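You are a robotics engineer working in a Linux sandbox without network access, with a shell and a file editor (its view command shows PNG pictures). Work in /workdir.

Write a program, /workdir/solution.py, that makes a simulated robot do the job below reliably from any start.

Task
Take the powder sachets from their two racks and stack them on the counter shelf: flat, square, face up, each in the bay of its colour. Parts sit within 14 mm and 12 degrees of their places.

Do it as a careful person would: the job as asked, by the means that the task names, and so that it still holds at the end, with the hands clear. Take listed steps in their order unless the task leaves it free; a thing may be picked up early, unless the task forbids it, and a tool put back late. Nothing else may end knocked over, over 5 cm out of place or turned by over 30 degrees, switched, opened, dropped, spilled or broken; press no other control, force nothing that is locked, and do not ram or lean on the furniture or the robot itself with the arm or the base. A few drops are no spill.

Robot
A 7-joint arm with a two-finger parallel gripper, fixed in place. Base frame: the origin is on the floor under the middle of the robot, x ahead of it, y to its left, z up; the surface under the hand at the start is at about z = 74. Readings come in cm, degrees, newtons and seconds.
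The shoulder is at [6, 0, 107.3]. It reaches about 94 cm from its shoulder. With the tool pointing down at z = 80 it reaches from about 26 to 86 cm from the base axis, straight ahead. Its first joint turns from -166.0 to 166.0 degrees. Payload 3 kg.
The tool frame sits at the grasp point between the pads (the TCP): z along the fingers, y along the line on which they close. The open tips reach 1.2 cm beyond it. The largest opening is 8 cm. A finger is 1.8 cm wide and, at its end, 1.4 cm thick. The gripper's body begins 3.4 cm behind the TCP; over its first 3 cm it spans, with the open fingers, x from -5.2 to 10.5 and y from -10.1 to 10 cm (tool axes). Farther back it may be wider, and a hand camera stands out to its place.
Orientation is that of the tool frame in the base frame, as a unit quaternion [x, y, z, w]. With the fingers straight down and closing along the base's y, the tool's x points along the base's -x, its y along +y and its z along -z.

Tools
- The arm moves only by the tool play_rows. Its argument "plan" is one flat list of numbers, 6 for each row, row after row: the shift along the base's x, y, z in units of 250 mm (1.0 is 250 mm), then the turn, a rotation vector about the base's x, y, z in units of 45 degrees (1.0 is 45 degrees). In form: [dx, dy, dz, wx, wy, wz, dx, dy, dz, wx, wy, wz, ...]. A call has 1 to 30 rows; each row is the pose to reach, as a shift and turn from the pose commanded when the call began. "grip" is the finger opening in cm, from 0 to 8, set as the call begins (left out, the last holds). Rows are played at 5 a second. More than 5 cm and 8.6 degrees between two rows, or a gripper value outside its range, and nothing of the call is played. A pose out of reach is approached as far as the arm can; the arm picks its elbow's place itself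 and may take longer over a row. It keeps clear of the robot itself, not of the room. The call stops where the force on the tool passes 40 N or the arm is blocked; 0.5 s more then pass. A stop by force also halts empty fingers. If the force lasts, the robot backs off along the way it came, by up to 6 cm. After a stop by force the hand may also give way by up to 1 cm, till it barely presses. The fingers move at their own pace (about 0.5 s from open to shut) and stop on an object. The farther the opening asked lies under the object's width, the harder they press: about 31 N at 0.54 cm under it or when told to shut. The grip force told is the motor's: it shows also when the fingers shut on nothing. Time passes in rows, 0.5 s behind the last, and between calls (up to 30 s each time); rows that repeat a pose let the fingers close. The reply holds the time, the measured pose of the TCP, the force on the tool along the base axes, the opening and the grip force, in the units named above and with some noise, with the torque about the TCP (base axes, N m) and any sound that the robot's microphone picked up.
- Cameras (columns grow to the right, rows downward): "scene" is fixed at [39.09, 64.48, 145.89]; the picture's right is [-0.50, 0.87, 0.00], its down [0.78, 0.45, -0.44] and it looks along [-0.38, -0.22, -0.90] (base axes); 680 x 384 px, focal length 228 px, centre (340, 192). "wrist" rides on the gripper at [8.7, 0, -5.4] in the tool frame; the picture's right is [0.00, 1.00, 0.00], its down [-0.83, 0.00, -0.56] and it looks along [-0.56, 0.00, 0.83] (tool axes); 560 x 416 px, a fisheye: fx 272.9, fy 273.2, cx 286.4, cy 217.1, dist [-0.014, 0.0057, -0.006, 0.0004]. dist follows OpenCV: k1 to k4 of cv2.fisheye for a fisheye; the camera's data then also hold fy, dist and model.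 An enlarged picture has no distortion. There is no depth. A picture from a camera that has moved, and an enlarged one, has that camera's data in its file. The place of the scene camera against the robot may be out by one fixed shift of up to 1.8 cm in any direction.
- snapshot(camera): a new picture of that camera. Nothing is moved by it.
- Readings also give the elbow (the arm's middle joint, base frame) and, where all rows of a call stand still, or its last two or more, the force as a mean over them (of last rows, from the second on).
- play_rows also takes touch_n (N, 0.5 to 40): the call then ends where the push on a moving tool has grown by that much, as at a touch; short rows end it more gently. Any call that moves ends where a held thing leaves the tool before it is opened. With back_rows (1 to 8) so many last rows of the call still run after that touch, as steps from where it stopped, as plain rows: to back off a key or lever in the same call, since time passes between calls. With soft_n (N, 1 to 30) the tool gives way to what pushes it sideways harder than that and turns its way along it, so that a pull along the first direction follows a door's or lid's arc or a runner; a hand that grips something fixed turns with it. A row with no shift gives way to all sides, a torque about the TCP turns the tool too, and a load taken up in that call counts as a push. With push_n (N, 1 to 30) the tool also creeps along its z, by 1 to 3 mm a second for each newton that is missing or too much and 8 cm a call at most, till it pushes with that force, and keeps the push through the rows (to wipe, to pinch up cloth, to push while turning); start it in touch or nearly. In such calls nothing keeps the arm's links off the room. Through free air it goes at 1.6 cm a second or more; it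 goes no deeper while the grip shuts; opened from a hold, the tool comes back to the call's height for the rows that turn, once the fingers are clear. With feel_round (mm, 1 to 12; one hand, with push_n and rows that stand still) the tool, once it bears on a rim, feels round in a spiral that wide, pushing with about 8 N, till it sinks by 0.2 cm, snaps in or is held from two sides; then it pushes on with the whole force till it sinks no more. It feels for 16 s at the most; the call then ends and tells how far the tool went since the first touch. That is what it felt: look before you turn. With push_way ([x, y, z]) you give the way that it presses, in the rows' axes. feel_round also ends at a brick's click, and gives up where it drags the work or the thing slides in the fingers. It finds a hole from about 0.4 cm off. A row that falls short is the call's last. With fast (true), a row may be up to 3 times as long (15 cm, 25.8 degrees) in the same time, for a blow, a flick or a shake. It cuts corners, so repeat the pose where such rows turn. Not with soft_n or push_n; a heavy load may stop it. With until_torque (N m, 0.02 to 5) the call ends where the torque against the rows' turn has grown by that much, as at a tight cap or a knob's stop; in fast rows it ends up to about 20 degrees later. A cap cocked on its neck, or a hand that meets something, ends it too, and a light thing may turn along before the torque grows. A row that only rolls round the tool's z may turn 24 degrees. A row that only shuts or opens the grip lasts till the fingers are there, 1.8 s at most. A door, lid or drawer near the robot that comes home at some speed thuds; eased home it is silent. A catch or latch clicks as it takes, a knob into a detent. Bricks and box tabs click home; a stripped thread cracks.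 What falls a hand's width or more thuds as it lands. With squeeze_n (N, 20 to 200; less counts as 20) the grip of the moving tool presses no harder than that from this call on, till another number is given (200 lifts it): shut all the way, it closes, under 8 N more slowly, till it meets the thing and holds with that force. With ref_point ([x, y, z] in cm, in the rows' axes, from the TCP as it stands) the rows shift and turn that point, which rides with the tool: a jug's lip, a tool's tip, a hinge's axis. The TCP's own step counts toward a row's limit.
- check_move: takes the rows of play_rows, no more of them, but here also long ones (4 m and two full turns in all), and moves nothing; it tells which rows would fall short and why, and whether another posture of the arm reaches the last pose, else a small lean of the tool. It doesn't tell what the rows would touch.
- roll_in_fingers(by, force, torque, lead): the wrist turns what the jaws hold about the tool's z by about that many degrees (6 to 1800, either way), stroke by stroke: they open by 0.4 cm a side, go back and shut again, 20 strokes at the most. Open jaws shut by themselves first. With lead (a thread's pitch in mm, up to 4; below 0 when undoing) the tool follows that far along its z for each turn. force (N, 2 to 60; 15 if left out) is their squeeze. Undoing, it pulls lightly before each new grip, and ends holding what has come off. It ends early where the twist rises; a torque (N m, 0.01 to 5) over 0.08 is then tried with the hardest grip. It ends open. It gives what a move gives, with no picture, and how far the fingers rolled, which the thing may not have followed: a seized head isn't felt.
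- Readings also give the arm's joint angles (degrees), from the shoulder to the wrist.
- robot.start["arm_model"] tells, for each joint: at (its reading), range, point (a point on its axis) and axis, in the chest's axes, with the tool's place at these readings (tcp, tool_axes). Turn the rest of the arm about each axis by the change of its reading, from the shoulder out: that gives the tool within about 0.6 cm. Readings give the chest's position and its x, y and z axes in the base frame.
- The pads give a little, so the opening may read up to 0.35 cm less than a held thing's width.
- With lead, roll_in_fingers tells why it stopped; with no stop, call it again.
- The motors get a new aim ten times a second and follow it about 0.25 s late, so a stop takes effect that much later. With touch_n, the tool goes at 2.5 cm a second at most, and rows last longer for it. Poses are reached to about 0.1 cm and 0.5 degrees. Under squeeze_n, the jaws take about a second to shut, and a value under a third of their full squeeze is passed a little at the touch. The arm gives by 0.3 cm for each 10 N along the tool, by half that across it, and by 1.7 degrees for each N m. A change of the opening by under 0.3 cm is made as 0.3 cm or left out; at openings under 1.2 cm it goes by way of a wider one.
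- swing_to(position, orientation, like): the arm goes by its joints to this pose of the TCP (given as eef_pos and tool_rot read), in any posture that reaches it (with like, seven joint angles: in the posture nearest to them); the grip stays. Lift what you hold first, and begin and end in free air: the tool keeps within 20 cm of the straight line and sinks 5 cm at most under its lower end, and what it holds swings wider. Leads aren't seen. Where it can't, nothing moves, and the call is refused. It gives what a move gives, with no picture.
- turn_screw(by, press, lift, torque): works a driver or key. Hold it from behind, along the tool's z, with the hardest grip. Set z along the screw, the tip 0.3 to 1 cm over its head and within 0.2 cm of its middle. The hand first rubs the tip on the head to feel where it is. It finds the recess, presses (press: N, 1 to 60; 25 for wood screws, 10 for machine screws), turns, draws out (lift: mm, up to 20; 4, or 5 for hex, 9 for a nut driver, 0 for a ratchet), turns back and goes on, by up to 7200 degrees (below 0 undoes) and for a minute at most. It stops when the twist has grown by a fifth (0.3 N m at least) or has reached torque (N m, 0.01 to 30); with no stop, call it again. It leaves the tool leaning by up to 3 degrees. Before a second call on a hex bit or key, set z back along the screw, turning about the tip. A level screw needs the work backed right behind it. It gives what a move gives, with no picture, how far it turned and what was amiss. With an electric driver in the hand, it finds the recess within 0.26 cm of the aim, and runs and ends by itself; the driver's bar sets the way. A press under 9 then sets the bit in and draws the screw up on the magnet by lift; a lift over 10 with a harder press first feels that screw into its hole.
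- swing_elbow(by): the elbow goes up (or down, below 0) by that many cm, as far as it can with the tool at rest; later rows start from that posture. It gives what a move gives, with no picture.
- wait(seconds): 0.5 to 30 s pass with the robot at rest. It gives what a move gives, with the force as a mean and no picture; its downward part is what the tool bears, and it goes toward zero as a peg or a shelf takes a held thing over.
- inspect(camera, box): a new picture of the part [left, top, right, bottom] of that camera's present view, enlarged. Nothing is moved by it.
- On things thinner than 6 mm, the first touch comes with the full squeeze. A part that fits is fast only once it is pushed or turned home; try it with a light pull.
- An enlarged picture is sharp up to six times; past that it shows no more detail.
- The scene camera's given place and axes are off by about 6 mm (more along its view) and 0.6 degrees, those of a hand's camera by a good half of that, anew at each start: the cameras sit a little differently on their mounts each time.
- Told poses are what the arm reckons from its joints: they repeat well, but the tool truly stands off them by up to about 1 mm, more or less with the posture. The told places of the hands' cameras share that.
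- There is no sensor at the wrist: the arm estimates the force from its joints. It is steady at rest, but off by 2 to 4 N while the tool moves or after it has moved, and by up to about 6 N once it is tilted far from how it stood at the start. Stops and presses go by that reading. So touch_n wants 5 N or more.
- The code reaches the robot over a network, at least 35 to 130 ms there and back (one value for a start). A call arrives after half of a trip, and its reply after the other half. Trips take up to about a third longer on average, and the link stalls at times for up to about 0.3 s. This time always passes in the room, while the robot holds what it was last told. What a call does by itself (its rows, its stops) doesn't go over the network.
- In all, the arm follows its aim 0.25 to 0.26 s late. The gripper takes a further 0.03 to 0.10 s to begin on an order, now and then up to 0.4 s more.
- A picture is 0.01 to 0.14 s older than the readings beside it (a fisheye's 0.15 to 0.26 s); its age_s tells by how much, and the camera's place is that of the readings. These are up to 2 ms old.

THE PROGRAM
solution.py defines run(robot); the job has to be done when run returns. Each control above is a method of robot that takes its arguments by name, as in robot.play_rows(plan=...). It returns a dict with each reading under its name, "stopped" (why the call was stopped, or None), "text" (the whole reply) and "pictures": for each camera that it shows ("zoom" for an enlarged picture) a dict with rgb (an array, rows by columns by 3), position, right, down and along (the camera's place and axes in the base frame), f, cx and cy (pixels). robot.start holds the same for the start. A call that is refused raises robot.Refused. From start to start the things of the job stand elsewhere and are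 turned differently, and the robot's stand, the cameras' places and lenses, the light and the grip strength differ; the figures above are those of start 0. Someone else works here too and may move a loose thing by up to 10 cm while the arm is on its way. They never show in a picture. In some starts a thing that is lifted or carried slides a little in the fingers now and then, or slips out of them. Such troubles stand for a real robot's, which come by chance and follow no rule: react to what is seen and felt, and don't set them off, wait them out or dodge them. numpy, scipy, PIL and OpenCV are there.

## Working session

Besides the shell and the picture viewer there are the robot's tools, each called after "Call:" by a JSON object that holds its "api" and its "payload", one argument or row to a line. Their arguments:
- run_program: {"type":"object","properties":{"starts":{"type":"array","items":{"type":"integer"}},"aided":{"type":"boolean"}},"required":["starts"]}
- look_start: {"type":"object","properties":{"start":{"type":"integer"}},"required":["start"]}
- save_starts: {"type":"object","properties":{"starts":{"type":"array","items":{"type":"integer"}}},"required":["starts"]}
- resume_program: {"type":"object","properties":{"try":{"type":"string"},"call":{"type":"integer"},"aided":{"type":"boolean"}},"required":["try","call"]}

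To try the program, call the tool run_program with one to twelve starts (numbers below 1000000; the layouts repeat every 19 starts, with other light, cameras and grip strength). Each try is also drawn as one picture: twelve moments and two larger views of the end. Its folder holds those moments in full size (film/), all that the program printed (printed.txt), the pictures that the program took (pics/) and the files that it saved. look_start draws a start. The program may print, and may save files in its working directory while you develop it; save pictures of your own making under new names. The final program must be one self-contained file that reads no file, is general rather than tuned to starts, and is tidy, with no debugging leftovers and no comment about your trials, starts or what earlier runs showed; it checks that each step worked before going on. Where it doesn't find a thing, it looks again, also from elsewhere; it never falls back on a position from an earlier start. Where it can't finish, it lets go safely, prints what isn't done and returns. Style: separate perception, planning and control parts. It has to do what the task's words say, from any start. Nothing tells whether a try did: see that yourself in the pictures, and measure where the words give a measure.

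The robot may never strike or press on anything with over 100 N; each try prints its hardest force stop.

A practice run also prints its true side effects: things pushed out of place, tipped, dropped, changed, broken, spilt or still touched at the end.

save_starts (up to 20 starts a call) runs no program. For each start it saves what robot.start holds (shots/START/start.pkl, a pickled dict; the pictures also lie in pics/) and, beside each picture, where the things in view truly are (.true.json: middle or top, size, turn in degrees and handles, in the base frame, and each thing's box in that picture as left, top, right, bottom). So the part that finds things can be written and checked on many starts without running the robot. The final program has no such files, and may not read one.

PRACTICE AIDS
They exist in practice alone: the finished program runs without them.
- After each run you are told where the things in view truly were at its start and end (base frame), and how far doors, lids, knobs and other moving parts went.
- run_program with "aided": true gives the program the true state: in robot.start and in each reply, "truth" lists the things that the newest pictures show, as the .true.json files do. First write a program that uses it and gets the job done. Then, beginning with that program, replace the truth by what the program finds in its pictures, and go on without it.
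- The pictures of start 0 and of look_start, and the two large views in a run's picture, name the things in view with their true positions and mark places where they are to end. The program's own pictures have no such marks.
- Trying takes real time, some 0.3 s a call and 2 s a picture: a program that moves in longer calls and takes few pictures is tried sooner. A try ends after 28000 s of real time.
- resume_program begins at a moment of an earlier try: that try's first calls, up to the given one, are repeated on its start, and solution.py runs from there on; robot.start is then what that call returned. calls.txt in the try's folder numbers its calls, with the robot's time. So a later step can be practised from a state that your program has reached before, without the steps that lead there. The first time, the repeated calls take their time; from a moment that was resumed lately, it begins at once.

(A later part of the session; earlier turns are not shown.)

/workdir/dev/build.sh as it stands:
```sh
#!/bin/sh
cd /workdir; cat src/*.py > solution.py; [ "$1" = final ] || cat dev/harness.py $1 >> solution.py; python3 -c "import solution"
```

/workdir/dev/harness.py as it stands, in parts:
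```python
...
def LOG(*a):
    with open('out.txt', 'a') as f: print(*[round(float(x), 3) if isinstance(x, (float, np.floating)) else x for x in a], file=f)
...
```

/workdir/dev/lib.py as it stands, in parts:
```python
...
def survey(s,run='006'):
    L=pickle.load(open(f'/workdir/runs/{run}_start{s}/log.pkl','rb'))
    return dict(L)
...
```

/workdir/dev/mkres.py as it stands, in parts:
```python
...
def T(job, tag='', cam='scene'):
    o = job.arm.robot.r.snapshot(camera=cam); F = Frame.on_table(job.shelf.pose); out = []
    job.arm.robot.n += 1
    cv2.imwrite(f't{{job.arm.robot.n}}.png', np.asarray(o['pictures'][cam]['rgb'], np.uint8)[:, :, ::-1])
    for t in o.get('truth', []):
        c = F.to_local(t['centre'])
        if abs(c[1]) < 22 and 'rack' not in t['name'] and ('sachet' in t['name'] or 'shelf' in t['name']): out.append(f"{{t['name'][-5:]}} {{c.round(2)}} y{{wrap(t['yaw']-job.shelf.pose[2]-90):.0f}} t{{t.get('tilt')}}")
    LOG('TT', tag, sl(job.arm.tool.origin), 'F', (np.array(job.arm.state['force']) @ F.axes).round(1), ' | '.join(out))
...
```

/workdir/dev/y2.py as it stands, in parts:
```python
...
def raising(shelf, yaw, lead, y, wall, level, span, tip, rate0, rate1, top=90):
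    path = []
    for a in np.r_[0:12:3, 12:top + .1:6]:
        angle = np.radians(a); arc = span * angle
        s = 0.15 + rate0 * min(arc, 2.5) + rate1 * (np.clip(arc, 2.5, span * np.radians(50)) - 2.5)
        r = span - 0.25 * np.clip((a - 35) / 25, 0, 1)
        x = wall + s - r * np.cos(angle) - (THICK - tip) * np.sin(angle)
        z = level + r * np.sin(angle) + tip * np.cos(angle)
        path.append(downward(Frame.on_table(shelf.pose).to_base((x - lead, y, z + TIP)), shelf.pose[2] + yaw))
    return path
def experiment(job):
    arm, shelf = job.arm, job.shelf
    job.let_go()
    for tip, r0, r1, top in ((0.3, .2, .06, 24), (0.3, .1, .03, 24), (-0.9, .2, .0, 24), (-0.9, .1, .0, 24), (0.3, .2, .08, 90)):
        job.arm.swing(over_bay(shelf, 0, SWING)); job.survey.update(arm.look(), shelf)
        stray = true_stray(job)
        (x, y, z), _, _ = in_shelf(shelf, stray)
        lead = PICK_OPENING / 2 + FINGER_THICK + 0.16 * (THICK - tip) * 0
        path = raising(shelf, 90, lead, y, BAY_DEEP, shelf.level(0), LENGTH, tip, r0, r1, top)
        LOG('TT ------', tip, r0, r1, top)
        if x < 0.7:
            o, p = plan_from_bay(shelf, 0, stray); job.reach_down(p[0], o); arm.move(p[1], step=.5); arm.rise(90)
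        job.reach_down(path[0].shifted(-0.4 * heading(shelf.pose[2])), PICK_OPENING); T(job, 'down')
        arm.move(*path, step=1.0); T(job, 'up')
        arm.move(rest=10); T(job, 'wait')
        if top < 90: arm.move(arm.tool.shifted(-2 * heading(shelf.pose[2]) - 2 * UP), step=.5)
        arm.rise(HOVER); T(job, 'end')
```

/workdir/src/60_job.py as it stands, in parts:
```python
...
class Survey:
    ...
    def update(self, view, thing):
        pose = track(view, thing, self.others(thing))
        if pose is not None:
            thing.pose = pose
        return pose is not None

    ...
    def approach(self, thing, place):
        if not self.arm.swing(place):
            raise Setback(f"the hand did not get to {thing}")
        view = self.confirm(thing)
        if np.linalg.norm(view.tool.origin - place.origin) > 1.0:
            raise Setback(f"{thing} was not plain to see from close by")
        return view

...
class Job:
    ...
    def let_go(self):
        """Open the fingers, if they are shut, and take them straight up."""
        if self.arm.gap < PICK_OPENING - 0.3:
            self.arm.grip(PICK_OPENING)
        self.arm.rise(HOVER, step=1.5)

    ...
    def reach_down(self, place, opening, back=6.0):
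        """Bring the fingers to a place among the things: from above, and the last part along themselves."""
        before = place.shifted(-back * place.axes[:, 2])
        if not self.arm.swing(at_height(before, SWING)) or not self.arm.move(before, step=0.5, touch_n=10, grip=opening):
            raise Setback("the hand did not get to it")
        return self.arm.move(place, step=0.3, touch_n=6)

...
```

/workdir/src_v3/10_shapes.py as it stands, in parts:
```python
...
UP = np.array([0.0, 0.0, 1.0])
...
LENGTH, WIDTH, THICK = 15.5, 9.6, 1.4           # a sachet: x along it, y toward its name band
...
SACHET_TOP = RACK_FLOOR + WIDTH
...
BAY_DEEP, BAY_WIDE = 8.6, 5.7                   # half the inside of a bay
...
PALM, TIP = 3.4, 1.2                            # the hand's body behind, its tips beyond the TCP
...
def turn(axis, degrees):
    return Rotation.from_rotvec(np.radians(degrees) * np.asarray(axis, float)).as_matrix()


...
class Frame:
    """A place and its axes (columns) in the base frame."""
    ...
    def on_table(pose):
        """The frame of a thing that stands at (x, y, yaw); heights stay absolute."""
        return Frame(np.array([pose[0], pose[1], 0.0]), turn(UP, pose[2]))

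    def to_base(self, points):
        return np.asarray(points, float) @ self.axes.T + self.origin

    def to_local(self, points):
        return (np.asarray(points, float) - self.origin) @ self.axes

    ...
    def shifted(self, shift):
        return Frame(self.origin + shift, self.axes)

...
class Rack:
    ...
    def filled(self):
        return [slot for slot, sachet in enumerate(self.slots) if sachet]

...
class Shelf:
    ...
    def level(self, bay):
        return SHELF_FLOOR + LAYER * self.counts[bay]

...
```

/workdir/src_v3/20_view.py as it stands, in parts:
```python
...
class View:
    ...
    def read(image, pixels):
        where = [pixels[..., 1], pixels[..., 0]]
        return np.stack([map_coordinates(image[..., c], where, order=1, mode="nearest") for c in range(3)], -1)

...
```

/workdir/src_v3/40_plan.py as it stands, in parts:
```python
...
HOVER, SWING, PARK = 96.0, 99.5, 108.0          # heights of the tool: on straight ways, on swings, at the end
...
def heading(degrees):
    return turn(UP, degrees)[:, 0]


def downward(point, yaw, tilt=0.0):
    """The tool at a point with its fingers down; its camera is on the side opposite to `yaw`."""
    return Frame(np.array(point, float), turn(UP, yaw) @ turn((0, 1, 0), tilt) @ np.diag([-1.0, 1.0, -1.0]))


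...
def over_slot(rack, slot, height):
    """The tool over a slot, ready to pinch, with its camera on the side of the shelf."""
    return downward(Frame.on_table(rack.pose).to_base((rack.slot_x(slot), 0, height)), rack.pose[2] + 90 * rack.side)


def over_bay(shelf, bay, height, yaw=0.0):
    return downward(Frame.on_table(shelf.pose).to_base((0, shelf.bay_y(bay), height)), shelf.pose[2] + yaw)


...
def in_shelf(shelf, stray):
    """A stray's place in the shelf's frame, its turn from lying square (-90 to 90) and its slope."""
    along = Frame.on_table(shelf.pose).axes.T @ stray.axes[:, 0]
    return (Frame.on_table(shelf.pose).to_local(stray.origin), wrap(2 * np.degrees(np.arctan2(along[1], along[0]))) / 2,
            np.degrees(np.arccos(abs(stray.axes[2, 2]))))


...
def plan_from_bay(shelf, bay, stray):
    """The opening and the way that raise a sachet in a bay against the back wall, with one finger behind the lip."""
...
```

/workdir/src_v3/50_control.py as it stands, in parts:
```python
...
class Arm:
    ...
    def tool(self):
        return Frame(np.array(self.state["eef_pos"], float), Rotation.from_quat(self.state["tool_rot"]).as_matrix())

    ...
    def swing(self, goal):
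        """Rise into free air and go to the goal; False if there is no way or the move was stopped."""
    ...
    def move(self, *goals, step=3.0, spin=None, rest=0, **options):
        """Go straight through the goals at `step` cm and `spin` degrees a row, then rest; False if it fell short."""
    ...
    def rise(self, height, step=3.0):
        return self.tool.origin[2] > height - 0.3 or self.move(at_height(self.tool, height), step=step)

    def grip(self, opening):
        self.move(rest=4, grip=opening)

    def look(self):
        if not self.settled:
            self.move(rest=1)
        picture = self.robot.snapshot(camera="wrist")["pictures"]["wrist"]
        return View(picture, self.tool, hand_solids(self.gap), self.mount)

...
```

Call:
{"api": "resume_program", "payload": {
  "try": "022_start4",
  "call": 67,
  "aided": true
}}

```text
start 4: the program ran to its end; ended at 317 s after 115 calls; force stops 0; side effects: none; picture: runs/024_start4/film.png
truly, at the start (base frame, cm): washing powder sachet middle [35.9, 40.2, 79.3], turned -90.0 degrees; washing powder sachet middle [39.4, 39.7, 79.3], turned -90.0 degrees; washing powder sachet middle [42.8, 39.3, 79.3], turned -90.0 degrees; washing powder sachet middle [46.3, 38.9, 79.3], turned -90.0 degrees; washing powder sachet middle [49.8, 38.5, 79.3], turned -90.0 degrees; washing powder sachet middle [53.3, 38.0, 79.3], turned -90.0 degrees; washing powder sachet middle [56.7, 37.6, 79.3], turned -90.0 degrees; washing powder sachet middle [60.2, 37.2, 79.3], turned -90.0 degrees; washing powder sachet middle [63.7, 36.7, 79.3], turned -90.0 degrees; washing powder sachet middle [37.6, -25.3, 79.3], turned 0.0 degrees; washing powder sachet middle [41.0, -26.2, 79.3],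 turned 0.0 degrees; washing powder sachet middle [44.4, -27.1, 79.3], turned 0.0 degrees; washing powder sachet middle [47.7, -28.0, 79.3], turned 0.0 degrees; washing powder sachet middle [51.1, -28.9, 79.3], turned 0.0 degrees; washing powder sachet middle [54.5, -29.8, 79.3], turned 0.0 degrees; washing powder sachet middle [57.9, -30.7, 79.3], turned 0.0 degrees
truly, at the end (base frame, cm): washing powder sachet middle [36.0, 40.2, 79.3], turned -6.0 degrees; washing powder sachet middle [39.5, 39.7, 79.3], turned -6.0 degrees; washing powder sachet middle [43.0, 39.3, 79.3], turned -6.0 degrees; washing powder sachet middle [46.4, 38.9, 79.3], turned -6.0 degrees; washing powder sachet middle [54.0, 15.7, 77.0], turned 87.0 degrees; washing powder sachet middle [53.4, 38.0, 79.3], turned -6.0 degrees; washing powder sachet middle [53.4, 15.4, 75.5], turned -91.0 degrees; washing powder sachet middle [60.3, 37.2, 79.3], turned -6.0 degrees; washing powder sachet middle [63.8, 36.7, 79.3], turned -6.0 degrees; washing powder sachet middle [37.6, -25.3, 79.3], turned 0.0 degrees; washing powder sachet middle [41.0, -26.2, 79.3], turned 0.0 degrees; washing powder sachet middle [44.4, -27.1, 79.3], turned 0.0 degrees; washing powder sachet middle [47.7, -28.0, 79.3], turned 0.0 degrees; washing powder sachet middle [51.1, -28.9, 79.3], turned 0.0 degrees; washing powder sachet middle [54.5, -29.8, 79.3], turned 0.0 degrees; washing powder sachet middle [57.9, -30.7, 79.3], turned 0.0 degrees
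solution.py:894: RuntimeWarning: invalid value encountered in arccos
  np.degrees(np.arccos(abs(stray.axes[2, 2]))))
```

```bash
cd /workdir; d=$(ls -d runs/*_start* | tail -1); grep -E '^TT|fit_stray|stopped|!!' $d/out.txt | cut -c1-200; cat $d/printed.txt
```

```text
TT ------ 0.3 0.2 0.06 24
TT down [-9.7 12.  77.8] F [1.1 0.1 1.8] achet [ 0.7  11.44 77.  ] y-0 t180 | achet [ 0.3  11.44 75.5 ] y-179 t0
TT up [-7.7 12.  84. ] F [-0.9  0.2  2.1] achet [ 1.8  11.53 79.6 ] y-0 t153 | achet [ 0.4  11.44 75.5 ] y180 t0
TT wait [-7.7 12.  84. ] F [-0.8 -0.1  1.8] achet [ 1.8  11.53 79.6 ] y-0 t153 | achet [ 0.4  11.44 75.5 ] y180 t0
TT end [-9.7 12.  96.1] F [ 0.6 -1.2  1.8] achet [ 1.   11.54 77.  ] y-1 t180 | achet [ 0.4  11.44 75.5 ] y180 t0
TT ------ 0.3 0.1 0.03 24
TT down [-9.7 11.5 77.8] F [ 0.6 -0.3  1. ] achet [ 0.69 11.61 77.  ] y-0 t180 | achet [ 0.1 11.4 75.5] y-179 t0
TT up [-8.  11.5 84. ] F [-0.3 -0.8  0.3] achet [ 0.89 11.61 77.  ] y-0 t180 | achet [ 0.2 11.4 75.5] y-179 t0
TT wait [-8.  11.5 83.9] F [-0.3 -0.8  0.4] achet [ 0.89 11.61 77.  ] y-0 t180 | achet [ 0.2 11.4 75.5] y-179 t0
TT end [-10.1  11.5  96. ] F [-0.3 -1.3  1.4] achet [ 0.89 11.61 77.  ] y-0 t180 | achet [ 0.2 11.4 75.5] y-179 t0
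TT ------ -0.9 0.2 0.0 24
   #128 play_ 217.9 [42.94, 15.92, 77.23] F [1.4, -0.9, 2.2] g 2.23 0.0 q [24, 18, 0, 154, 0, 8, -65] stopped in row 19: the force on the tool changed by as much as was ask
TT down [-9.7 11.6 77.2] F [ 1.4 -0.9  2.2] achet [ 0.7  11.59 76.9 ] y0 t180 | achet [ 0.   11.37 75.5 ] y-179 t0
TT up [-8.4 11.5 83. ] F [ 0.4 -1.1  0. ] achet [ 0.9  11.49 77.  ] y0 t180 | achet [ 0.3  11.38 75.5 ] y-180 t0
TT wait [-8.4 11.5 83. ] F [ 0.4 -0.8  0.2] achet [ 0.9  11.49 77.  ] y0 t180 | achet [ 0.3  11.38 75.5 ] y-180 t0
TT end [-10.5  11.5  96. ] F [-0.1 -1.4  1.4] achet [ 0.9  11.49 77.  ] y0 t180 | achet [ 0.3  11.38 75.5 ] y-180 t0
TT ------ -0.9 0.1 0.0 24
   #151 play_ 261.8 [43.23, 15.87, 77.21] F [-0.4, -1.7, 3.0] g 2.23 0.0 q [23, 18, 0, 153, 0, 8, -66] stopped in row 20: the force on the tool changed by as much as was ask
TT down [-9.7 11.5 77.2] F [-0.4 -1.7  3. ] achet [ 0.72 11.51 76.9 ] y-0 t180 | achet [ 0.12 11.39 75.5 ] y-179 t0
TT up [-8.7 11.5 82.9] F [ 0.5 -0.4  1.7] achet [ 0.72 11.41 77.  ] y-0 t180 | achet [ 0.22 11.4  75.5 ] y-179 t0
TT wait [-8.7 11.5 82.9] F [ 0.6 -0.7  1.7] achet [ 0.72 11.41 77.  ] y-0 t180 | achet [ 0.22 11.4  75.5 ] y-179 t0
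TT end [-10.7  11.4  95.9] F [ 0.5 -0.8  1.3] achet [ 0.72 11.41 77.  ] y-0 t180 | achet [ 0.22 11.4  75.5 ] y-179 t0
TT ------ 0.3 0.2 0.08 90
TT down [-9.7 11.4 77.7] F [ 1.3 -0.7  1.7] achet [ 0.77 11.32 77.  ] y-0 t180 | achet [ 0.27 11.4  75.5 ] y-179 t0
TT up [ 6.4 11.4 92.8] F [ 0.7 -0.8  2. ] achet [ 0.96 11.62 77.  ] y-1 t180 | achet [ 0.37 11.31 75.5 ] y-179 t0
TT wait [ 6.4 11.4 92.8] F [ 0.6 -0.8  1.9] achet [ 0.96 11.62 77.  ] y-1 t180 | achet [ 0.37 11.31 75.5 ] y-179 t0
TT end [ 6.5 11.4 96. ] F [ 2.5 -0.2  2.7] achet [ 0.96 11.62 77.  ] y-1 t180 | achet [ 0.37 11.31 75.5 ] y-179 t0
solution.py:894: RuntimeWarning: invalid value encountered in arccos
  np.degrees(np.arccos(abs(stray.axes[2, 2]))))
```

```bash
cd /workdir; python3 - <<'E'
s=open('dev/y2.py').read()
s=s.replace("s = 0.15 +","s = 0.5 +").replace("((0.3, .2, .06, 24), (0.3, .1, .03, 24), (-0.9, .2, .0, 24), (-0.9, .1, .0, 24), (0.3, .2, .08, 90))","((0.3, .2, .04, 24), (0.3, .1, .04, 24), (0.3, .05, .02, 24), (0.3, .1, .04, 54), (0.3, .1, .04, 90))").replace("-0.4 * heading","-0.8 * heading")
open('dev/y2.py','w').write(s)
E
python3 dev/mkres.py 022_start4 67 dev/y2.py
```

```text
(no output)
```

Call:
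{"api": "resume_program", "payload": {
  "try": "022_start4",
  "call": 67,
  "aided": true
}}

```text
start 4: the program ran to its end; ended at 317 s after 115 calls; force stops 0; side effects: none; picture: runs/025_start4/film.png
truly, at the start (base frame, cm): washing powder sachet middle [35.9, 40.2, 79.3], turned -90.0 degrees; washing powder sachet middle [39.4, 39.7, 79.3], turned -90.0 degrees; washing powder sachet middle [42.8, 39.3, 79.3], turned -90.0 degrees; washing powder sachet middle [46.3, 38.9, 79.3], turned -90.0 degrees; washing powder sachet middle [49.8, 38.5, 79.3], turned -90.0 degrees; washing powder sachet middle [53.3, 38.0, 79.3], turned -90.0 degrees; washing powder sachet middle [56.7, 37.6, 79.3], turned -90.0 degrees; washing powder sachet middle [60.2, 37.2, 79.3], turned -90.0 degrees; washing powder sachet middle [63.7, 36.7, 79.3], turned -90.0 degrees; washing powder sachet middle [37.6, -25.3, 79.3], turned 0.0 degrees; washing powder sachet middle [41.0, -26.2, 79.3], turned 0.0 degrees; washing powder sachet middle [44.4, -27.1, 79.3], turned 0.0 degrees; washing powder sachet middle [47.7, -28.0, 79.3], turned 0.0 degrees; washing powder sachet middle [51.1, -28.9, 79.3], turned 0.0 degrees; washing powder sachet middle [54.5, -29.8, 79.3], turned 0.0 degrees; washing powder sachet middle [57.9, -30.7, 79.3], turned 0.0 degrees
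truly, at the end (base frame, cm): washing powder sachet middle [36.0, 40.2, 79.3], turned -6.0 degrees; washing powder sachet middle [39.5, 39.7, 79.3], turned -6.0 degrees; washing powder sachet middle [43.0, 39.3, 79.3], turned -6.0 degrees; washing powder sachet middle [46.4, 38.9, 79.3], turned -6.0 degrees; washing powder sachet middle [55.7, 14.9, 77.0], turned 85.0 degrees; washing powder sachet middle [53.4, 38.0, 79.3], turned -6.0 degrees; washing powder sachet middle [54.9, 15.4, 75.5], turned -94.0 degrees; washing powder sachet middle [60.3, 37.2, 79.3], turned -6.0 degrees; washing powder sachet middle [63.8, 36.7, 79.3], turned -6.0 degrees; washing powder sachet middle [37.6, -25.3, 79.3], turned 0.0 degrees; washing powder sachet middle [41.0, -26.2, 79.3], turned 0.0 degrees; washing powder sachet middle [44.4, -27.1, 79.3], turned 0.0 degrees; washing powder sachet middle [47.7, -28.0, 79.3], turned 0.0 degrees; washing powder sachet middle [51.1, -28.9, 79.3], turned 0.0 degrees; washing powder sachet middle [54.5, -29.8, 79.3], turned 0.0 degrees; washing powder sachet middle [57.9, -30.7, 79.3], turned 0.0 degrees
solution.py:894: RuntimeWarning: invalid value encountered in arccos
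  np.degrees(np.arccos(abs(stray.axes[2, 2]))))
```

```bash
cd /workdir; d=$(ls -d runs/*_start* | tail -1); grep -E '^TT|fit_stray|stopped|!!|best_fit the shelf' $d/out.txt | cut -c1-200; cat $d/printed.txt
```

```text
best_fit the shelf 0.849 [51.92  4.06  0.07] [ 0.04 -0.    0.12]
TT ------ 0.3 0.2 0.04 24
TT down [-9.8 12.  77.8] F [ 0.8 -0.2  1.7] achet [ 0.7  11.44 77.  ] y-0 t180 | achet [ 0.3  11.44 75.5 ] y-179 t0
TT up [-7.4 12.1 84. ] F [-0.6 -0.2  0.5] achet [ 2.2  11.33 79.5 ] y-0 t153 | achet [ 0.9  11.44 75.5 ] y180 t0
TT wait [-7.4 12.1 84. ] F [-0.8 -0.3  0.4] achet [ 1.4  11.23 77.  ] y-1 t180 | achet [ 0.9  11.44 75.5 ] y179 t0
TT end [-9.4 12.1 96. ] F [ 0.2 -1.2  1.2] achet [ 1.4  11.23 77.  ] y-1 t180 | achet [ 0.9  11.44 75.5 ] y179 t0
best_fit the shelf 0.868 [52.5   4.08 -1.31] [ 0.58  0.01 -1.38]
TT ------ 0.3 0.1 0.04 24
TT down [-9.8 11.2 77.8] F [ 0.2 -0.5  0.2] achet [ 0.65 11.14 77.  ] y0 t180 | achet [ 0.04 11.43 75.5 ] y-180 t0
TT up [-7.7 11.3 84. ] F [ 0.1 -1.2  2.4] achet [ 1.25 11.15 77.  ] y-1 t180 | achet [ 0.64 11.44 75.5 ] y179 t0
TT wait [-7.7 11.3 84. ] F [ 0.5 -0.8  2. ] achet [ 1.25 11.15 77.  ] y-1 t180 | achet [ 0.64 11.44 75.5 ] y179 t0
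TT end [-9.7 11.3 96. ] F [ 0.4 -0.8  1.1] achet [ 1.25 11.15 77.  ] y-1 t180 | achet [ 0.64 11.44 75.5 ] y179 t0
best_fit the shelf 0.863 [52.95  4.08 -2.31] [ 0.45  0.   -1.  ]
TT ------ 0.3 0.05 0.02 24
TT down [-9.7 11.1 77.8] F [ 0.8 -0.8  1. ] achet [ 0.7  11.06 77.  ] y0 t180 | achet [ 0.09 11.43 75.5 ] y-180 t0
TT up [-7.9 11.1 84. ] F [ 0.1 -1.   0.7] achet [ 1.1  11.07 77.  ] y-1 t180 | achet [ 0.49 11.45 75.5 ] y-180 t0
TT wait [-7.9 11.1 84. ] F [ 0.6 -0.2  0.4] achet [ 1.1  11.07 77.  ] y-1 t180 | achet [ 0.49 11.45 75.5 ] y-180 t0
TT end [-9.9 11.1 96. ] F [ 0.2 -0.9  1.8] achet [ 1.1  11.07 77.  ] y-1 t180 | achet [ 0.49 11.45 75.5 ] y-180 t0
best_fit the shelf 0.835 [53.32  4.06 -3.17] [ 0.37 -0.02 -0.86]
TT ------ 0.3 0.1 0.04 54
TT down [-9.8 11.1 77.8] F [-0.6 -1.8  2.1] achet [ 0.68 11.   77.  ] y0 t180 | achet [-0.05 11.46 75.5 ] y-179 t0
TT up [-2.7 11.1 89.9] F [0.9 0.4 0.1] achet [ 1.27 11.13 77.  ] y-1 t180 | achet [ 0.46 11.39 75.5 ] y-180 t0
TT wait [-2.7 11.1 89.9] F [0.9 0.6 0.1] achet [ 1.27 11.13 77.  ] y-1 t180 | achet [ 0.46 11.39 75.5 ] y-180 t0
TT end [-4.7 11.1 96. ] F [-0.3 -0.5  0.9] achet [ 1.27 11.13 77.  ] y-1 t180 | achet [ 0.46 11.39 75.5 ] y-180 t0
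best_fit the shelf 0.837 [53.75  4.05 -4.06] [ 0.43 -0.   -0.89]
TT ------ 0.3 0.1 0.04 90
TT down [-9.7 11.2 77.8] F [-0.3  0.3  3. ] achet [ 0.67 11.02 77.  ] y0 t180 | achet [-0.06 11.37 75.5 ] y-179 t0
TT up [ 6.1 11.1 92.7] F [-0.1 -0.   2.4] achet [ 1.18 10.96 77.  ] y-1 t180 | achet [ 0.34 11.4  75.5 ] y-180 t0
TT wait [ 6.1 11.1 92.7] F [-0.   0.1  2.6] achet [ 1.18 10.96 77.  ] y-1 t180 | achet [ 0.34 11.4  75.5 ] y-180 t0
TT end [ 6.1 11.1 96. ] F [ 0.  -1.7  0.3] achet [ 1.18 10.96 77.  ] y-1 t180 | achet [ 0.34 11.4  75.5 ] y-180 t0
solution.py:894: RuntimeWarning: invalid value encountered in arccos
  np.degrees(np.arccos(abs(stray.axes[2, 2]))))
```

```bash
cd /workdir; cat > dev/y3.py <<'E'
def true_stray(job):
    o = job.arm.robot.r.snapshot(camera='wrist'); job.arm.robot.n += 1; F = Frame.on_table(job.shelf.pose)
    c = [t for t in o['truth'] if 'sachet' in t['name'] and 'rack' not in t['name'] and abs(F.to_local(t['centre'])[1]) < 21]
    t = max(c, key=lambda t: t['centre'][2]); LOG('TT', t)
    return Frame(np.array(t['centre']), turn(UP, t['yaw'] + 90))
def pad_tool(shelf, edge, beta, opening, side=1):
    F = Frame.on_table(shelf.pose)
    axes = turn(F.axes[:, 1], -beta) @ downward((0, 0, 0), shelf.pose[2] - 90 * side).axes
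    up = axes[:, 1] * np.sign(axes[:, 1] @ F.axes[:, 0])
    return Frame(F.to_base(edge) + opening / 2 * up - TIP * axes[:, 2], axes)
def raising(shelf, y, wall, level, span, tip, s0, rate0, rate1, top, beta, opening):
    path = []
    for a in np.r_[0:12:3, 12:top + .1:6]:
        angle = np.radians(a); arc = span * angle
        s = s0 + rate0 * min(arc, 2.5) + rate1 * (np.clip(arc, 2.5, span * np.radians(50)) - 2.5)
        r = span - 0.25 * np.clip((a - 35) / 25, 0, 1)
        x = wall + s - r * np.cos(angle) - (THICK - tip) * np.sin(angle)
        z = level + r * np.sin(angle) + tip * np.cos(angle)
        path.append(pad_tool(shelf, (x, y, z), beta, opening))
    return path
def experiment(job):
    arm, shelf = job.arm, job.shelf
    job.let_go()
    for tip, s0, r0, r1, top, beta, op in ((0.7, .3, .1, .04, 24, 20, 4), (0.7, .3, .05, .02, 24, 20, 4), (0.7, .3, .1, .04, 54, 20, 4)):
        job.arm.swing(over_bay(shelf, 0, SWING)); job.survey.update(arm.look(), shelf)
        stray = true_stray(job)
        (x, y, z), _, _ = in_shelf(shelf, stray)
        path = raising(shelf, y, BAY_DEEP, shelf.level(0), LENGTH, tip, s0, r0, r1, top, beta, op)
        LOG('TT ------', tip, r0, r1, top)
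        if x < 0.6:
            o, p = plan_from_bay(shelf, 0, stray); job.reach_down(p[0], o); arm.move(p[1], step=.5); arm.rise(90)
        job.reach_down(path[0].shifted(-0.6 * heading(shelf.pose[2])), op); T(job, 'down')
        arm.move(*path, step=1.0); T(job, 'up')
        arm.move(rest=10); T(job, 'wait')
        if top < 90: arm.move(arm.tool.shifted(-2 * heading(shelf.pose[2]) - 2 * UP), step=.5)
        arm.rise(HOVER); T(job, 'end')
E
python3 dev/mkres.py 022_start4 67 dev/y3.py
python3 - <<'E'
import re,glob,numpy as np
A=[];B=[]
for f in glob.glob('/workdir/runs/021*/out.txt'):
    prev=None
    for l in open(f):
        m=re.match(r'\s+#(\d+) play_ (\S+) \[(.*?)\] F \[(.*?)\] g (\S+) (\S+) q',l)
        if not m: continue
        p=eval('['+m.group(3)+']');F=eval('['+m.group(4)+']');g=float(m.group(5))
        if prev and abs(p[2]-96)<.3 and abs(prev[2]-82.1)<.4: (A if g<1.5 else B).append(F[2])
        prev=p
print(len(A),np.mean(A),np.std(A),len(B),np.mean(B),np.std(B))
E
```

```text
201 -1.0895522388059702 0.8238607683820534 14 -0.19285714285714287 0.8267529305441047
```

Call:
{"api": "resume_program", "payload": {
  "try": "022_start4",
  "call": 67,
  "aided": true
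}}

```text
start 4: the program ran to its end; ended at 200 s after 55 calls; force stops 0; side effects: none; picture: runs/026_start4/film.png
truly, at the start (base frame, cm): washing powder sachet middle [35.9, 40.2, 79.3], turned -90.0 degrees; washing powder sachet middle [39.4, 39.7, 79.3], turned -90.0 degrees; washing powder sachet middle [42.8, 39.3, 79.3], turned -90.0 degrees; washing powder sachet middle [46.3, 38.9, 79.3], turned -90.0 degrees; washing powder sachet middle [49.8, 38.5, 79.3], turned -90.0 degrees; washing powder sachet middle [53.3, 38.0, 79.3], turned -90.0 degrees; washing powder sachet middle [56.7, 37.6, 79.3], turned -90.0 degrees; washing powder sachet middle [60.2, 37.2, 79.3], turned -90.0 degrees; washing powder sachet middle [63.7, 36.7, 79.3], turned -90.0 degrees; washing powder sachet middle [37.6, -25.3, 79.3], turned 0.0 degrees; washing powder sachet middle [41.0, -26.2, 79.3], turned 0.0 degrees; washing powder sachet middle [44.4, -27.1, 79.3], turned 0.0 degrees; washing powder sachet middle [47.7, -28.0, 79.3], turned 0.0 degrees; washing powder sachet middle [51.1, -28.9, 79.3], turned 0.0 degrees; washing powder sachet middle [54.5, -29.8, 79.3], turned 0.0 degrees; washing powder sachet middle [57.9, -30.7, 79.3], turned 0.0 degrees
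truly, at the end (base frame, cm): washing powder sachet middle [36.0, 40.2, 79.3], turned -6.0 degrees; washing powder sachet middle [39.5, 39.7, 79.3], turned -6.0 degrees; washing powder sachet middle [43.0, 39.3, 79.3], turned -6.0 degrees; washing powder sachet middle [46.4, 38.9, 79.3], turned -6.0 degrees; washing powder sachet middle [53.5, 15.4, 77.0], turned 88.0 degrees; washing powder sachet middle [53.4, 38.0, 79.3], turned -6.0 degrees; washing powder sachet middle [53.1, 15.5, 75.5], turned -91.0 degrees; washing powder sachet middle [60.3, 37.2, 79.3], turned -6.0 degrees; washing powder sachet middle [63.8, 36.7, 79.3], turned -6.0 degrees; washing powder sachet middle [37.6, -25.3, 79.3], turned 0.0 degrees; washing powder sachet middle [41.0, -26.2, 79.3], turned 0.0 degrees; washing powder sachet middle [44.4, -27.1, 79.3], turned 0.0 degrees; washing powder sachet middle [47.7, -28.0, 79.3], turned 0.0 degrees; washing powder sachet middle [51.1, -28.9, 79.3], turned 0.0 degrees; washing powder sachet middle [54.5, -29.8, 79.3], turned 0.0 degrees; washing powder sachet middle [57.9, -30.7, 79.3], turned 0.0 degrees
solution.py:894: RuntimeWarning: invalid value encountered in arccos
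  np.degrees(np.arccos(abs(stray.axes[2, 2]))))
```

```bash
cd /workdir; d=$(ls -d runs/*_start* | tail -1); grep -E '^TT|fit_stray|stopped|!!|best_fit the shelf' $d/out.txt | cut -c1-300; cat $d/printed.txt
```

```text
best_fit the shelf 0.849 [51.92  4.06  0.07] [ 0.04 -0.    0.12]
TT {'name': 'washing powder sachet', 'centre': [51.3, 16.1, 77.0], 'size': [9.6, 15.5, 1.4], 'yaw': 94.0, 'tilt': 180, 'foot_top_z': [76.2, 77.7]}
TT ------ 0.7 0.1 0.04 24
TT down [-5.8 12.  78.8] F [-0.4  0.6  1.4] achet [ 0.7  11.44 77.  ] y-0 t180 | achet [ 0.2  11.44 75.5 ] y-179 t0
TT up [-3.7 12.  84.9] F [-1.  -0.6  0.5] achet [ 1.1  11.23 77.  ] y-1 t180 | achet [ 0.6  11.44 75.5 ] y180 t0
TT wait [-3.7 12.  84.9] F [-2.  -0.2  0.4] achet [ 1.1  11.23 77.  ] y-1 t180 | achet [ 0.6  11.44 75.5 ] y180 t0
TT end [-5.6 11.9 95.9] F [-0.  -1.7 -0.2] achet [ 1.1  11.23 77.  ] y-1 t180 | achet [ 0.6  11.44 75.5 ] y180 t0
best_fit the shelf 0.877 [52.21  4.06 -0.62] [ 0.29 -0.01 -0.69]
TT {'name': 'washing powder sachet', 'centre': [53.0, 15.3, 77.0], 'size': [9.6, 15.5, 1.4], 'yaw': 89.0, 'tilt': 180, 'foot_top_z': [76.2, 77.7]}
TT ------ 0.7 0.05 0.02 24
TT down [-5.7 11.2 78.8] F [-2.9 -0.1  1.8] achet [ 0.67 11.25 77.  ] y-0 t180 | achet [ 0.17 11.45 75.5 ] y-179 t0
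TT up [-3.9 11.2 85.1] F [-0.5  0.8  1.5] achet [ 0.87 11.35 77.  ] y-0 t180 | achet [ 0.47 11.45 75.5 ] y-179 t0
TT wait [-4.  11.2 85. ] F [ 0.1 -0.4  2.1] achet [ 0.87 11.35 77.  ] y-0 t180 | achet [ 0.47 11.45 75.5 ] y-179 t0
TT end [-6.  11.3 96. ] F [ 0.  -1.3  0.1] achet [ 0.87 11.35 77.  ] y-0 t180 | achet [ 0.47 11.45 75.5 ] y-179 t0
best_fit the shelf 0.873 [52.37  4.06 -1.02] [ 0.16 -0.   -0.4 ]
TT {'name': 'washing powder sachet', 'centre': [53.2, 15.4, 77.0], 'size': [9.6, 15.5, 1.4], 'yaw': 89.0, 'tilt': 180, 'foot_top_z': [76.2, 77.7]}
TT ------ 0.7 0.1 0.04 54
TT down [-5.7 11.4 78.8] F [-1.4 -0.9  1.1] achet [ 0.63 11.36 77.  ] y0 t180 | achet [ 0.23 11.45 75.5 ] y-179 t0
TT up [ 1.5 11.3 90.8] F [-1.2 -0.1  1.4] achet [ 0.93 11.36 77.  ] y-1 t180 | achet [ 0.53 11.46 75.5 ] y-180 t0
TT wait [ 1.4 11.3 90.8] F [-1.4  0.1  1.2] achet [ 0.93 11.36 77.  ] y-1 t180 | achet [ 0.53 11.46 75.5 ] y-180 t0
TT end [-0.5 11.3 96.1] F [-1.9 -0.2  0.3] achet [ 0.93 11.36 77.  ] y-1 t180 | achet [ 0.53 11.46 75.5 ] y-180 t0
solution.py:894: RuntimeWarning: invalid value encountered in arccos
  np.degrees(np.arccos(abs(stray.axes[2, 2]))))
```

```bash
cd /workdir; sed -i "s/t{{t.get('tilt')}}\"/t{{t.get('tilt')}} {{t.get('foot_top_z')}}\"/" dev/mkres.py; python3 - <<'E'
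s=open('dev/y3.py').read()
s=s[:s.index('def experiment')]+'''
def experiment(job):
    arm, shelf = job.arm, job.shelf
    job.let_go()
    for kind, rate in (('pad', .25), ('back', .25)):
        job.arm.swing(over_bay(shelf, 0, SWING)); job.survey.update(arm.look(), shelf)
        stray = true_stray(job)
        (x, y, z), _, _ = in_shelf(shelf, stray)
        LOG('TT ------', kind, rate)
        if x < 0.6:
            o, p = plan_from_bay(shelf, 0, stray); job.reach_down(p[0], o); arm.move(p[1], step=.5); arm.rise(90)
        op = 4 if kind == 'pad' else 2.3
        P = lambda dx, dz: pad_tool(shelf, (BAY_DEEP - LENGTH + dx, y, shelf.level(0) + .6 + dz), 20, 4) if kind == 'pad' else downward(Frame.on_table(shelf.pose).to_base((BAY_DEEP - LENGTH + dx - 2.55, y, shelf.level(0) + .3 + dz + TIP)), shelf.pose[2] + 90)
        job.reach_down(P(-.4, 0), op); T(job, 'down')
        arm.move(P(.3, 0), step=.3); T(job, 'push')
        for k in range(1, 9):
            arm.move(P(.3 + rate * .4 * k, .4 * k), step=.3); T(job, k); LOG('TT      ', Frame.on_table(shelf.pose).to_local(arm.tool.origin) - Frame.on_table(shelf.pose).to_local(P(.3 + rate * .4 * k, .4 * k).origin))
        arm.move(arm.tool.shifted(-2 * heading(shelf.pose[2]) - 2 * UP), step=.5)
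        arm.rise(HOVER); T(job, 'end')
'''
open('dev/y4.py','w').write(s)
E
python3 dev/mkres.py 022_start4 67 dev/y4.py
```

```text
(no output)
```

Call:
{"api": "resume_program", "payload": {
  "try": "022_start4",
  "call": 67,
  "aided": true
}}

```text
start 4: the program ran to its end; ended at 180 s after 67 calls; force stops 0; side effects: none; picture: runs/027_start4/film.png
truly, at the start (base frame, cm): washing powder sachet middle [35.9, 40.2, 79.3], turned -90.0 degrees; washing powder sachet middle [39.4, 39.7, 79.3], turned -90.0 degrees; washing powder sachet middle [42.8, 39.3, 79.3], turned -90.0 degrees; washing powder sachet middle [46.3, 38.9, 79.3], turned -90.0 degrees; washing powder sachet middle [49.8, 38.5, 79.3], turned -90.0 degrees; washing powder sachet middle [53.3, 38.0, 79.3], turned -90.0 degrees; washing powder sachet middle [56.7, 37.6, 79.3], turned -90.0 degrees; washing powder sachet middle [60.2, 37.2, 79.3], turned -90.0 degrees; washing powder sachet middle [63.7, 36.7, 79.3], turned -90.0 degrees; washing powder sachet middle [37.6, -25.3, 79.3], turned 0.0 degrees; washing powder sachet middle [41.0, -26.2, 79.3], turned 0.0 degrees; washing powder sachet middle [44.4, -27.1, 79.3], turned 0.0 degrees; washing powder sachet middle [47.7, -28.0, 79.3], turned 0.0 degrees; washing powder sachet middle [51.1, -28.9, 79.3], turned 0.0 degrees; washing powder sachet middle [54.5, -29.8, 79.3], turned 0.0 degrees; washing powder sachet middle [57.9, -30.7, 79.3], turned 0.0 degrees
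truly, at the end (base frame, cm): washing powder sachet middle [36.0, 40.2, 79.3], turned -6.0 degrees; washing powder sachet middle [39.5, 39.7, 79.3], turned -6.0 degrees; washing powder sachet middle [43.0, 39.3, 79.3], turned -6.0 degrees; washing powder sachet middle [46.4, 38.9, 79.3], turned -6.0 degrees; washing powder sachet middle [53.4, 15.5, 77.0], turned 89.0 degrees; washing powder sachet middle [53.4, 38.0, 79.3], turned -6.0 degrees; washing powder sachet middle [52.7, 15.5, 75.5], turned -90.0 degrees; washing powder sachet middle [60.3, 37.2, 79.3], turned -6.0 degrees; washing powder sachet middle [63.8, 36.7, 79.3], turned -6.0 degrees; washing powder sachet middle [37.6, -25.3, 79.3], turned 0.0 degrees; washing powder sachet middle [41.0, -26.2, 79.3], turned 0.0 degrees; washing powder sachet middle [44.4, -27.1, 79.3], turned 0.0 degrees; washing powder sachet middle [47.7, -28.0, 79.3], turned 0.0 degrees; washing powder sachet middle [51.1, -28.9, 79.3], turned 0.0 degrees; washing powder sachet middle [54.5, -29.8, 79.3], turned 0.0 degrees; washing powder sachet middle [57.9, -30.7, 79.3], turned 0.0 degrees
```

```bash
cd /workdir; d=$(ls -d runs/*_start* | tail -1); grep -E '^TT|fit_stray|stopped|!!|best_fit the shelf' $d/out.txt | cut -c1-300; cat $d/printed.txt
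```

```text
best_fit the shelf 0.849 [51.92  4.06  0.07] [ 0.04 -0.    0.12]
TT {'name': 'washing powder sachet', 'centre': [51.3, 16.1, 77.0], 'size': [9.6, 15.5, 1.4], 'yaw': 94.0, 'tilt': 180, 'foot_top_z': [76.2, 77.7]}
TT ------ pad 0.25
TT down [-5.8 12.  78.7] F [-0.2  0.   0.8] achet [ 0.7  11.54 77.  ] y-0 t180 [76.2, 77.7] | achet [ 0.2  11.44 75.5 ] y-179 t0 [74.8, 76.2]
TT push [-5.2 12.  78.7] F [-1.9  1.6  0.3] achet [ 1.   11.44 77.  ] y-0 t180 [76.2, 77.7] | achet [ 0.4  11.44 75.5 ] y-179 t0 [74.8, 76.2]
TT 1 [-5.  12.1 79.2] F [-2.1  0.6  1.2] achet [ 1.   11.54 76.9 ] y-0 t180 [76.2, 77.7] | achet [ 0.4  11.44 75.5 ] y180 t0 [74.8, 76.2]
TT       [0.03 0.1  0.09]
TT 2 [-4.9 11.9 79.4] F [-1.6  0.1  1.2] achet [ 0.9  11.44 77.  ] y-0 t180 [76.2, 77.7] | achet [ 0.4  11.44 75.5 ] y180 t0 [74.8, 76.2]
TT       [ 0.04 -0.1  -0.08]
TT 3 [-4.9 12.1 79.8] F [ 0.4 -0.   0. ] achet [ 0.9  11.44 77.  ] y-0 t180 [76.2, 77.7] | achet [ 0.4  11.44 75.5 ] y180 t0 [74.8, 76.2]
TT       [-0.02  0.09 -0.06]
TT 4 [-4.7 12.  80.2] F [-1.4 -1.5  0.4] achet [ 0.9  11.44 77.  ] y-0 t180 [76.2, 77.7] | achet [ 0.4  11.44 75.5 ] y180 t0 [74.8, 76.2]
TT       [-0.01 -0.04 -0.01]
TT 5 [-4.6 12.  80.7] F [-1.1 -0.3  0.9] achet [ 0.9  11.44 77.  ] y-0 t180 [76.2, 77.7] | achet [ 0.4  11.44 75.5 ] y180 t0 [74.8, 76.2]
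TT       [ 0.02 -0.02 -0.  ]
TT 6 [-4.6 12.1 81.1] F [-1.4 -0.7  0. ] achet [ 0.9  11.44 77.  ] y-0 t180 [76.2, 77.7] | achet [ 0.4  11.44 75.5 ] y180 t0 [74.8, 76.2]
TT       [-0.04  0.05  0.04]
TT 7 [-4.4 12.  81.4] F [-2.2  0.7 -0.1] achet [ 0.9  11.44 77.  ] y-0 t180 [76.2, 77.7] | achet [ 0.4  11.44 75.5 ] y180 t0 [74.8, 76.2]
TT       [ 0.08 -0.01 -0.01]
TT 8 [-4.4 12.  81.9] F [-1.1 -1.4  1.1] achet [ 0.9  11.44 77.  ] y-0 t180 [76.2, 77.7] | achet [ 0.4  11.44 75.5 ] y180 t0 [74.8, 76.2]
TT       [-0.04 -0.03  0.01]
TT end [-6.3 12.  95.9] F [-1.2  0.9  1.5] achet [ 0.9  11.44 77.  ] y-0 t180 [76.2, 77.7] | achet [ 0.4  11.44 75.5 ] y180 t0 [74.8, 76.2]
best_fit the shelf 0.877 [52.1   4.05 -0.4 ] [ 0.18 -0.02 -0.47]
TT {'name': 'washing powder sachet', 'centre': [52.8, 15.5, 77.0], 'size': [9.6, 15.5, 1.4], 'yaw': 90.0, 'tilt': 180, 'foot_top_z': [76.2, 77.7]}
TT ------ back 0.25
TT down [-9.8 11.5 77.8] F [ 0.1 -0.7  2. ] achet [ 0.62 11.46 77.  ] y0 t180 [76.2, 77.7] | achet [ 0.12 11.45 75.5 ] y-180 t0 [74.8, 76.2]
TT push [-9.2 11.5 77.8] F [-0.8 -0.3  0.5] achet [ 0.92 11.46 77.  ] y-1 t180 [76.2, 77.7] | achet [ 0.32 11.45 75.5 ] y-180 t0 [74.8, 76.2]
TT 1 [-9.  11.4 78.1] F [-2.5 -1.8  2.9] achet [ 1.12 11.46 77.1 ] y-1 t179 [76.2, 78.0] | achet [ 0.42 11.46 75.5 ] y-180 t0 [74.8, 76.2]
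TT       [ 0.03 -0.06 -0.05]
TT 2 [-8.9 11.5 78.6] F [-1.8 -1.2  1.1] achet [ 1.12 11.46 77.3 ] y-1 t176 [76.1, 78.5] | achet [ 0.42 11.46 75.5 ] y-180 t0 [74.8, 76.2]
TT       [0.01 0.01 0.03]
TT 3 [-8.8 11.5 78.9] F [-1.6 -1.3 -0.1] achet [ 1.22 11.56 77.4 ] y-1 t175 [76.0, 78.8] | achet [ 0.52 11.46 75.5 ] y-180 t0 [74.8, 76.2]
TT       [ 0.02  0.05 -0.02]
TT 4 [-8.7 11.5 79.4] F [-2.7 -0.9  1.4] achet [ 1.32 11.46 77.6 ] y-1 t173 [75.9, 79.3] | achet [ 0.52 11.46 75.5 ] y-180 t0 [74.8, 76.2]
TT       [0.03 0.03 0.06]
TT 5 [-8.7 11.4 79.6] F [-2.7 -0.7  0.7] achet [ 1.32 11.36 77.7 ] y-1 t172 [75.9, 79.5] | achet [ 0.52 11.46 75.5 ] y-180 t0 [74.8, 76.2]
TT       [-0.04 -0.07 -0.11]
TT 6 [-8.5 11.5 80.2] F [-1.6 -2.2  0.4] achet [ 1.42 11.46 77.9 ] y-1 t169 [75.8, 80.1] | achet [ 0.52 11.46 75.5 ] y-180 t0 [74.8, 76.2]
TT       [0.   0.02 0.06]
TT 7 [-8.5 11.4 80.6] F [-1.9 -0.2  0.5] achet [ 1.52 11.46 78.1 ] y-1 t168 [75.7, 80.4] | achet [ 0.52 11.46 75.5 ] y-180 t0 [74.8, 76.2]
TT       [-0.02 -0.02  0.02]
TT 8 [-8.3 11.5 80.9] F [-1.6 -0.6  1.6] achet [ 1.62 11.46 78.2 ] y-1 t166 [75.6, 80.8] | achet [ 0.52 11.46 75.5 ] y-180 t0 [74.8, 76.2]
TT       [ 0.05  0.04 -0.06]
TT end [-10.3  11.4  96. ] F [ 0.1 -1.   1.1] achet [ 1.22 11.46 77.  ] y-1 t180 [76.2, 77.7] | achet [ 0.52 11.46 75.5 ] y-180 t0 [74.8, 76.2]
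```

```bash
cd /workdir; cat > dev/y5.py <<'E'
def experiment(job):
    arm, shelf = job.arm, job.shelf
    job.let_go()
    rack = job.survey.racks[1]; slot = rack.filled()[0]
    job.survey.approach(rack, over_slot(rack, slot, HOVER))
    arm.move(over_slot(rack, slot, SACHET_TOP + 3), grip=2.3)
    for along, depth in [(0, d) for d in (-.1, .1, .3, .6, 1, 1.4, 1.8, 2.2, 2.7, 3.2)] + [(a, 3.2) for a in (5, 5.6, 6.2, 6.8, 7.4, 7.9, 8.3, 8.5, 8.8)]:
        p = over_slot(rack, slot, SACHET_TOP - depth + TIP); p = p.shifted(along * p.axes[:, 0])
        arm.move(p, step=.7, rest=1, grip=1.7); arm.move(rest=5, grip=0, squeeze_n=20); g = arm.gap; arm.move(rest=1)
        LOG('TT along', along - .9, 'depth', depth, 'z', SACHET_TOP - arm.tool.origin[2] + TIP, 'gap', g, arm.gap, arm.state['grip_force']); arm.grip(1.7)
    arm.rise(HOVER)
    cam = arm.robot.r.snapshot(camera='scene')['pictures']['scene']
    c = np.array(cam['position']) + 38 * np.array(cam['along']); LOG('TT cam', cam['position'], cam['along'])
    arm.grip(8)
    for k, (yaw, tilt) in enumerate([(0, 0), (90, 0)]):
        a = np.array(cam['along']); r = np.array(cam['right']); d = np.array(cam['down'])
        for z, x in ((r, a), (-r, a), (d, a), (-d, a)):
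            x = x if k == 0 else np.cross(z, x)
            g = Frame(c + 5 * z, np.c_[x, np.cross(z, x), z])
            if arm.swing(g):
                o = arm.robot.r.inspect(camera='scene', box=[280, 132, 400, 252])
                cv2.imwrite(f'h{k}.png', np.asarray(o['pictures']['zoom']['rgb'], np.uint8)[:, :, ::-1]); LOG('TT ok', k, z, x); break
E
python3 dev/mkres.py 022_start4 67 dev/y5.py
```

```text
(no output)
```

Call:
{"api": "resume_program", "payload": {
  "try": "022_start4",
  "call": 67,
  "aided": true
}}

```text
start 4: the program ran to its end; ended at 213 s after 87 calls; force stops 0; side effects: none; picture: runs/028_start4/film.png
truly, at the start (base frame, cm): washing powder sachet middle [35.9, 40.2, 79.3], turned -90.0 degrees; washing powder sachet middle [39.4, 39.7, 79.3], turned -90.0 degrees; washing powder sachet middle [42.8, 39.3, 79.3], turned -90.0 degrees; washing powder sachet middle [46.3, 38.9, 79.3], turned -90.0 degrees; washing powder sachet middle [49.8, 38.5, 79.3], turned -90.0 degrees; washing powder sachet middle [53.3, 38.0, 79.3], turned -90.0 degrees; washing powder sachet middle [56.7, 37.6, 79.3], turned -90.0 degrees; washing powder sachet middle [60.2, 37.2, 79.3], turned -90.0 degrees; washing powder sachet middle [63.7, 36.7, 79.3], turned -90.0 degrees; washing powder sachet middle [37.6, -25.3, 79.3], turned 0.0 degrees; washing powder sachet middle [41.0, -26.2, 79.3], turned 0.0 degrees; washing powder sachet middle [44.4, -27.1, 79.3], turned 0.0 degrees; washing powder sachet middle [47.7, -28.0, 79.3], turned 0.0 degrees; washing powder sachet middle [51.1, -28.9, 79.3], turned 0.0 degrees; washing powder sachet middle [54.5, -29.8, 79.3], turned 0.0 degrees; washing powder sachet middle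 [57.9, -30.7, 79.3], turned 0.0 degrees
truly, at the end (base frame, cm): washing powder sachet middle [36.0, 40.2, 79.3], turned -6.0 degrees; washing powder sachet middle [39.5, 39.7, 79.3], turned -6.0 degrees; washing powder sachet middle [43.0, 39.3, 79.3], turned -6.0 degrees; washing powder sachet middle [46.4, 38.9, 79.3], turned -6.0 degrees; washing powder sachet middle [51.3, 16.1, 77.0], turned 94.0 degrees; washing powder sachet middle [53.4, 38.0, 79.3], turned -6.0 degrees; washing powder sachet middle [52.1, 15.5, 75.5], turned -89.0 degrees; washing powder sachet middle [60.3, 37.2, 79.3], turned -6.0 degrees; washing powder sachet middle [63.8, 36.7, 79.3], turned -6.0 degrees; washing powder sachet middle [37.7, -25.3, 79.3], turned -43.0 degrees; washing powder sachet middle [41.0, -26.2, 79.3], turned -43.0 degrees; washing powder sachet middle [44.4, -27.1, 79.3], turned -43.0 degrees; washing powder sachet middle [47.8, -28.0, 79.3], turned -43.0 degrees; washing powder sachet middle [51.2, -28.9, 79.3], turned -43.0 degrees; washing powder sachet middle [54.6, -29.8, 79.3], turned -43.0 degrees; washing powder sachet middle [57.9, -30.7, 79.3], turned -43.0 degrees
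```

```bash
cd /workdir; d=$(ls -d runs/*_start* | tail -1); grep -E '^TT|stopped|!!' $d/out.txt | cut -c1-200; cat $d/printed.txt; ls $d
```

```text
TT along -0.9 depth -0.1 z -0.18 gap 0.0 0.0 17.7
   #77 play_ 109.1 [37.87, -25.25, 85.31] F [-1.0, -0.2, 6.4] g 0.0 18.3 q [-37, 3, -2, 155, 1, 22, 66] stopped in row 3: the held thing left the tool; the commanded pose is 
TT along -0.9 depth 0.1 z -0.03 gap 0.0 0.0 18.0
TT along -0.9 depth 0.3 z 0.34 gap 0.32 0.32 21.8
TT along -0.9 depth 0.6 z 0.6 gap 0.52 0.52 20.0
TT along -0.9 depth 1 z 1.05 gap 0.87 0.87 18.6
TT along -0.9 depth 1.4 z 1.35 gap 1.07 1.07 18.8
TT along -0.9 depth 1.8 z 1.78 gap 1.25 1.25 15.8
TT along -0.9 depth 2.2 z 2.23 gap 1.25 1.25 15.8
TT along -0.9 depth 2.7 z 2.74 gap 1.25 1.25 19.5
TT along -0.9 depth 3.2 z 3.19 gap 1.28 1.28 18.4
TT along 4.1 depth 3.2 z 3.2 gap 1.25 1.25 20.3
TT along 4.7 depth 3.2 z 3.22 gap 1.28 1.28 18.6
TT along 5.3 depth 3.2 z 3.22 gap 1.28 1.28 15.9
TT along 5.9 depth 3.2 z 3.2 gap 1.07 1.07 18.7
TT along 6.5 depth 3.2 z 3.19 gap 0.78 0.78 19.0
TT along 7.0 depth 3.2 z 3.18 gap 0.52 0.52 21.1
TT along 7.4 depth 3.2 z 3.18 gap 0.35 0.35 23.2
TT along 7.6 depth 3.2 z 3.22 gap 0.0 0.0 18.5
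TT along 7.9 depth 3.2 z 3.24 gap 0.03 0.03 0.0
TT cam [ 40.44 -48.51 146.22] [ 0.19  0.63 -0.76]
TT ok 0 [ 0.96 -0.29  0.  ] [ 0.19  0.63 -0.76]
posture !! NONE [ 52.36 -26.19 117.43]
TT ok 1 [-0.96  0.29 -0.  ] [-0.22 -0.73 -0.65]
calls.txt
film
film.png
h0.png
h1.png
log.pkl
out.txt
pics
printed.txt
solution.py
```

```bash
cd /workdir; python3 -c "
import cv2,numpy as np
a=[cv2.imread(f'runs/028_start4/h{k}.png') for k in (0,1)]; print(a[0].shape); cv2.imwrite('/tmp/a.png',np.hstack(a))"
```

```text
(384, 680, 3)
```

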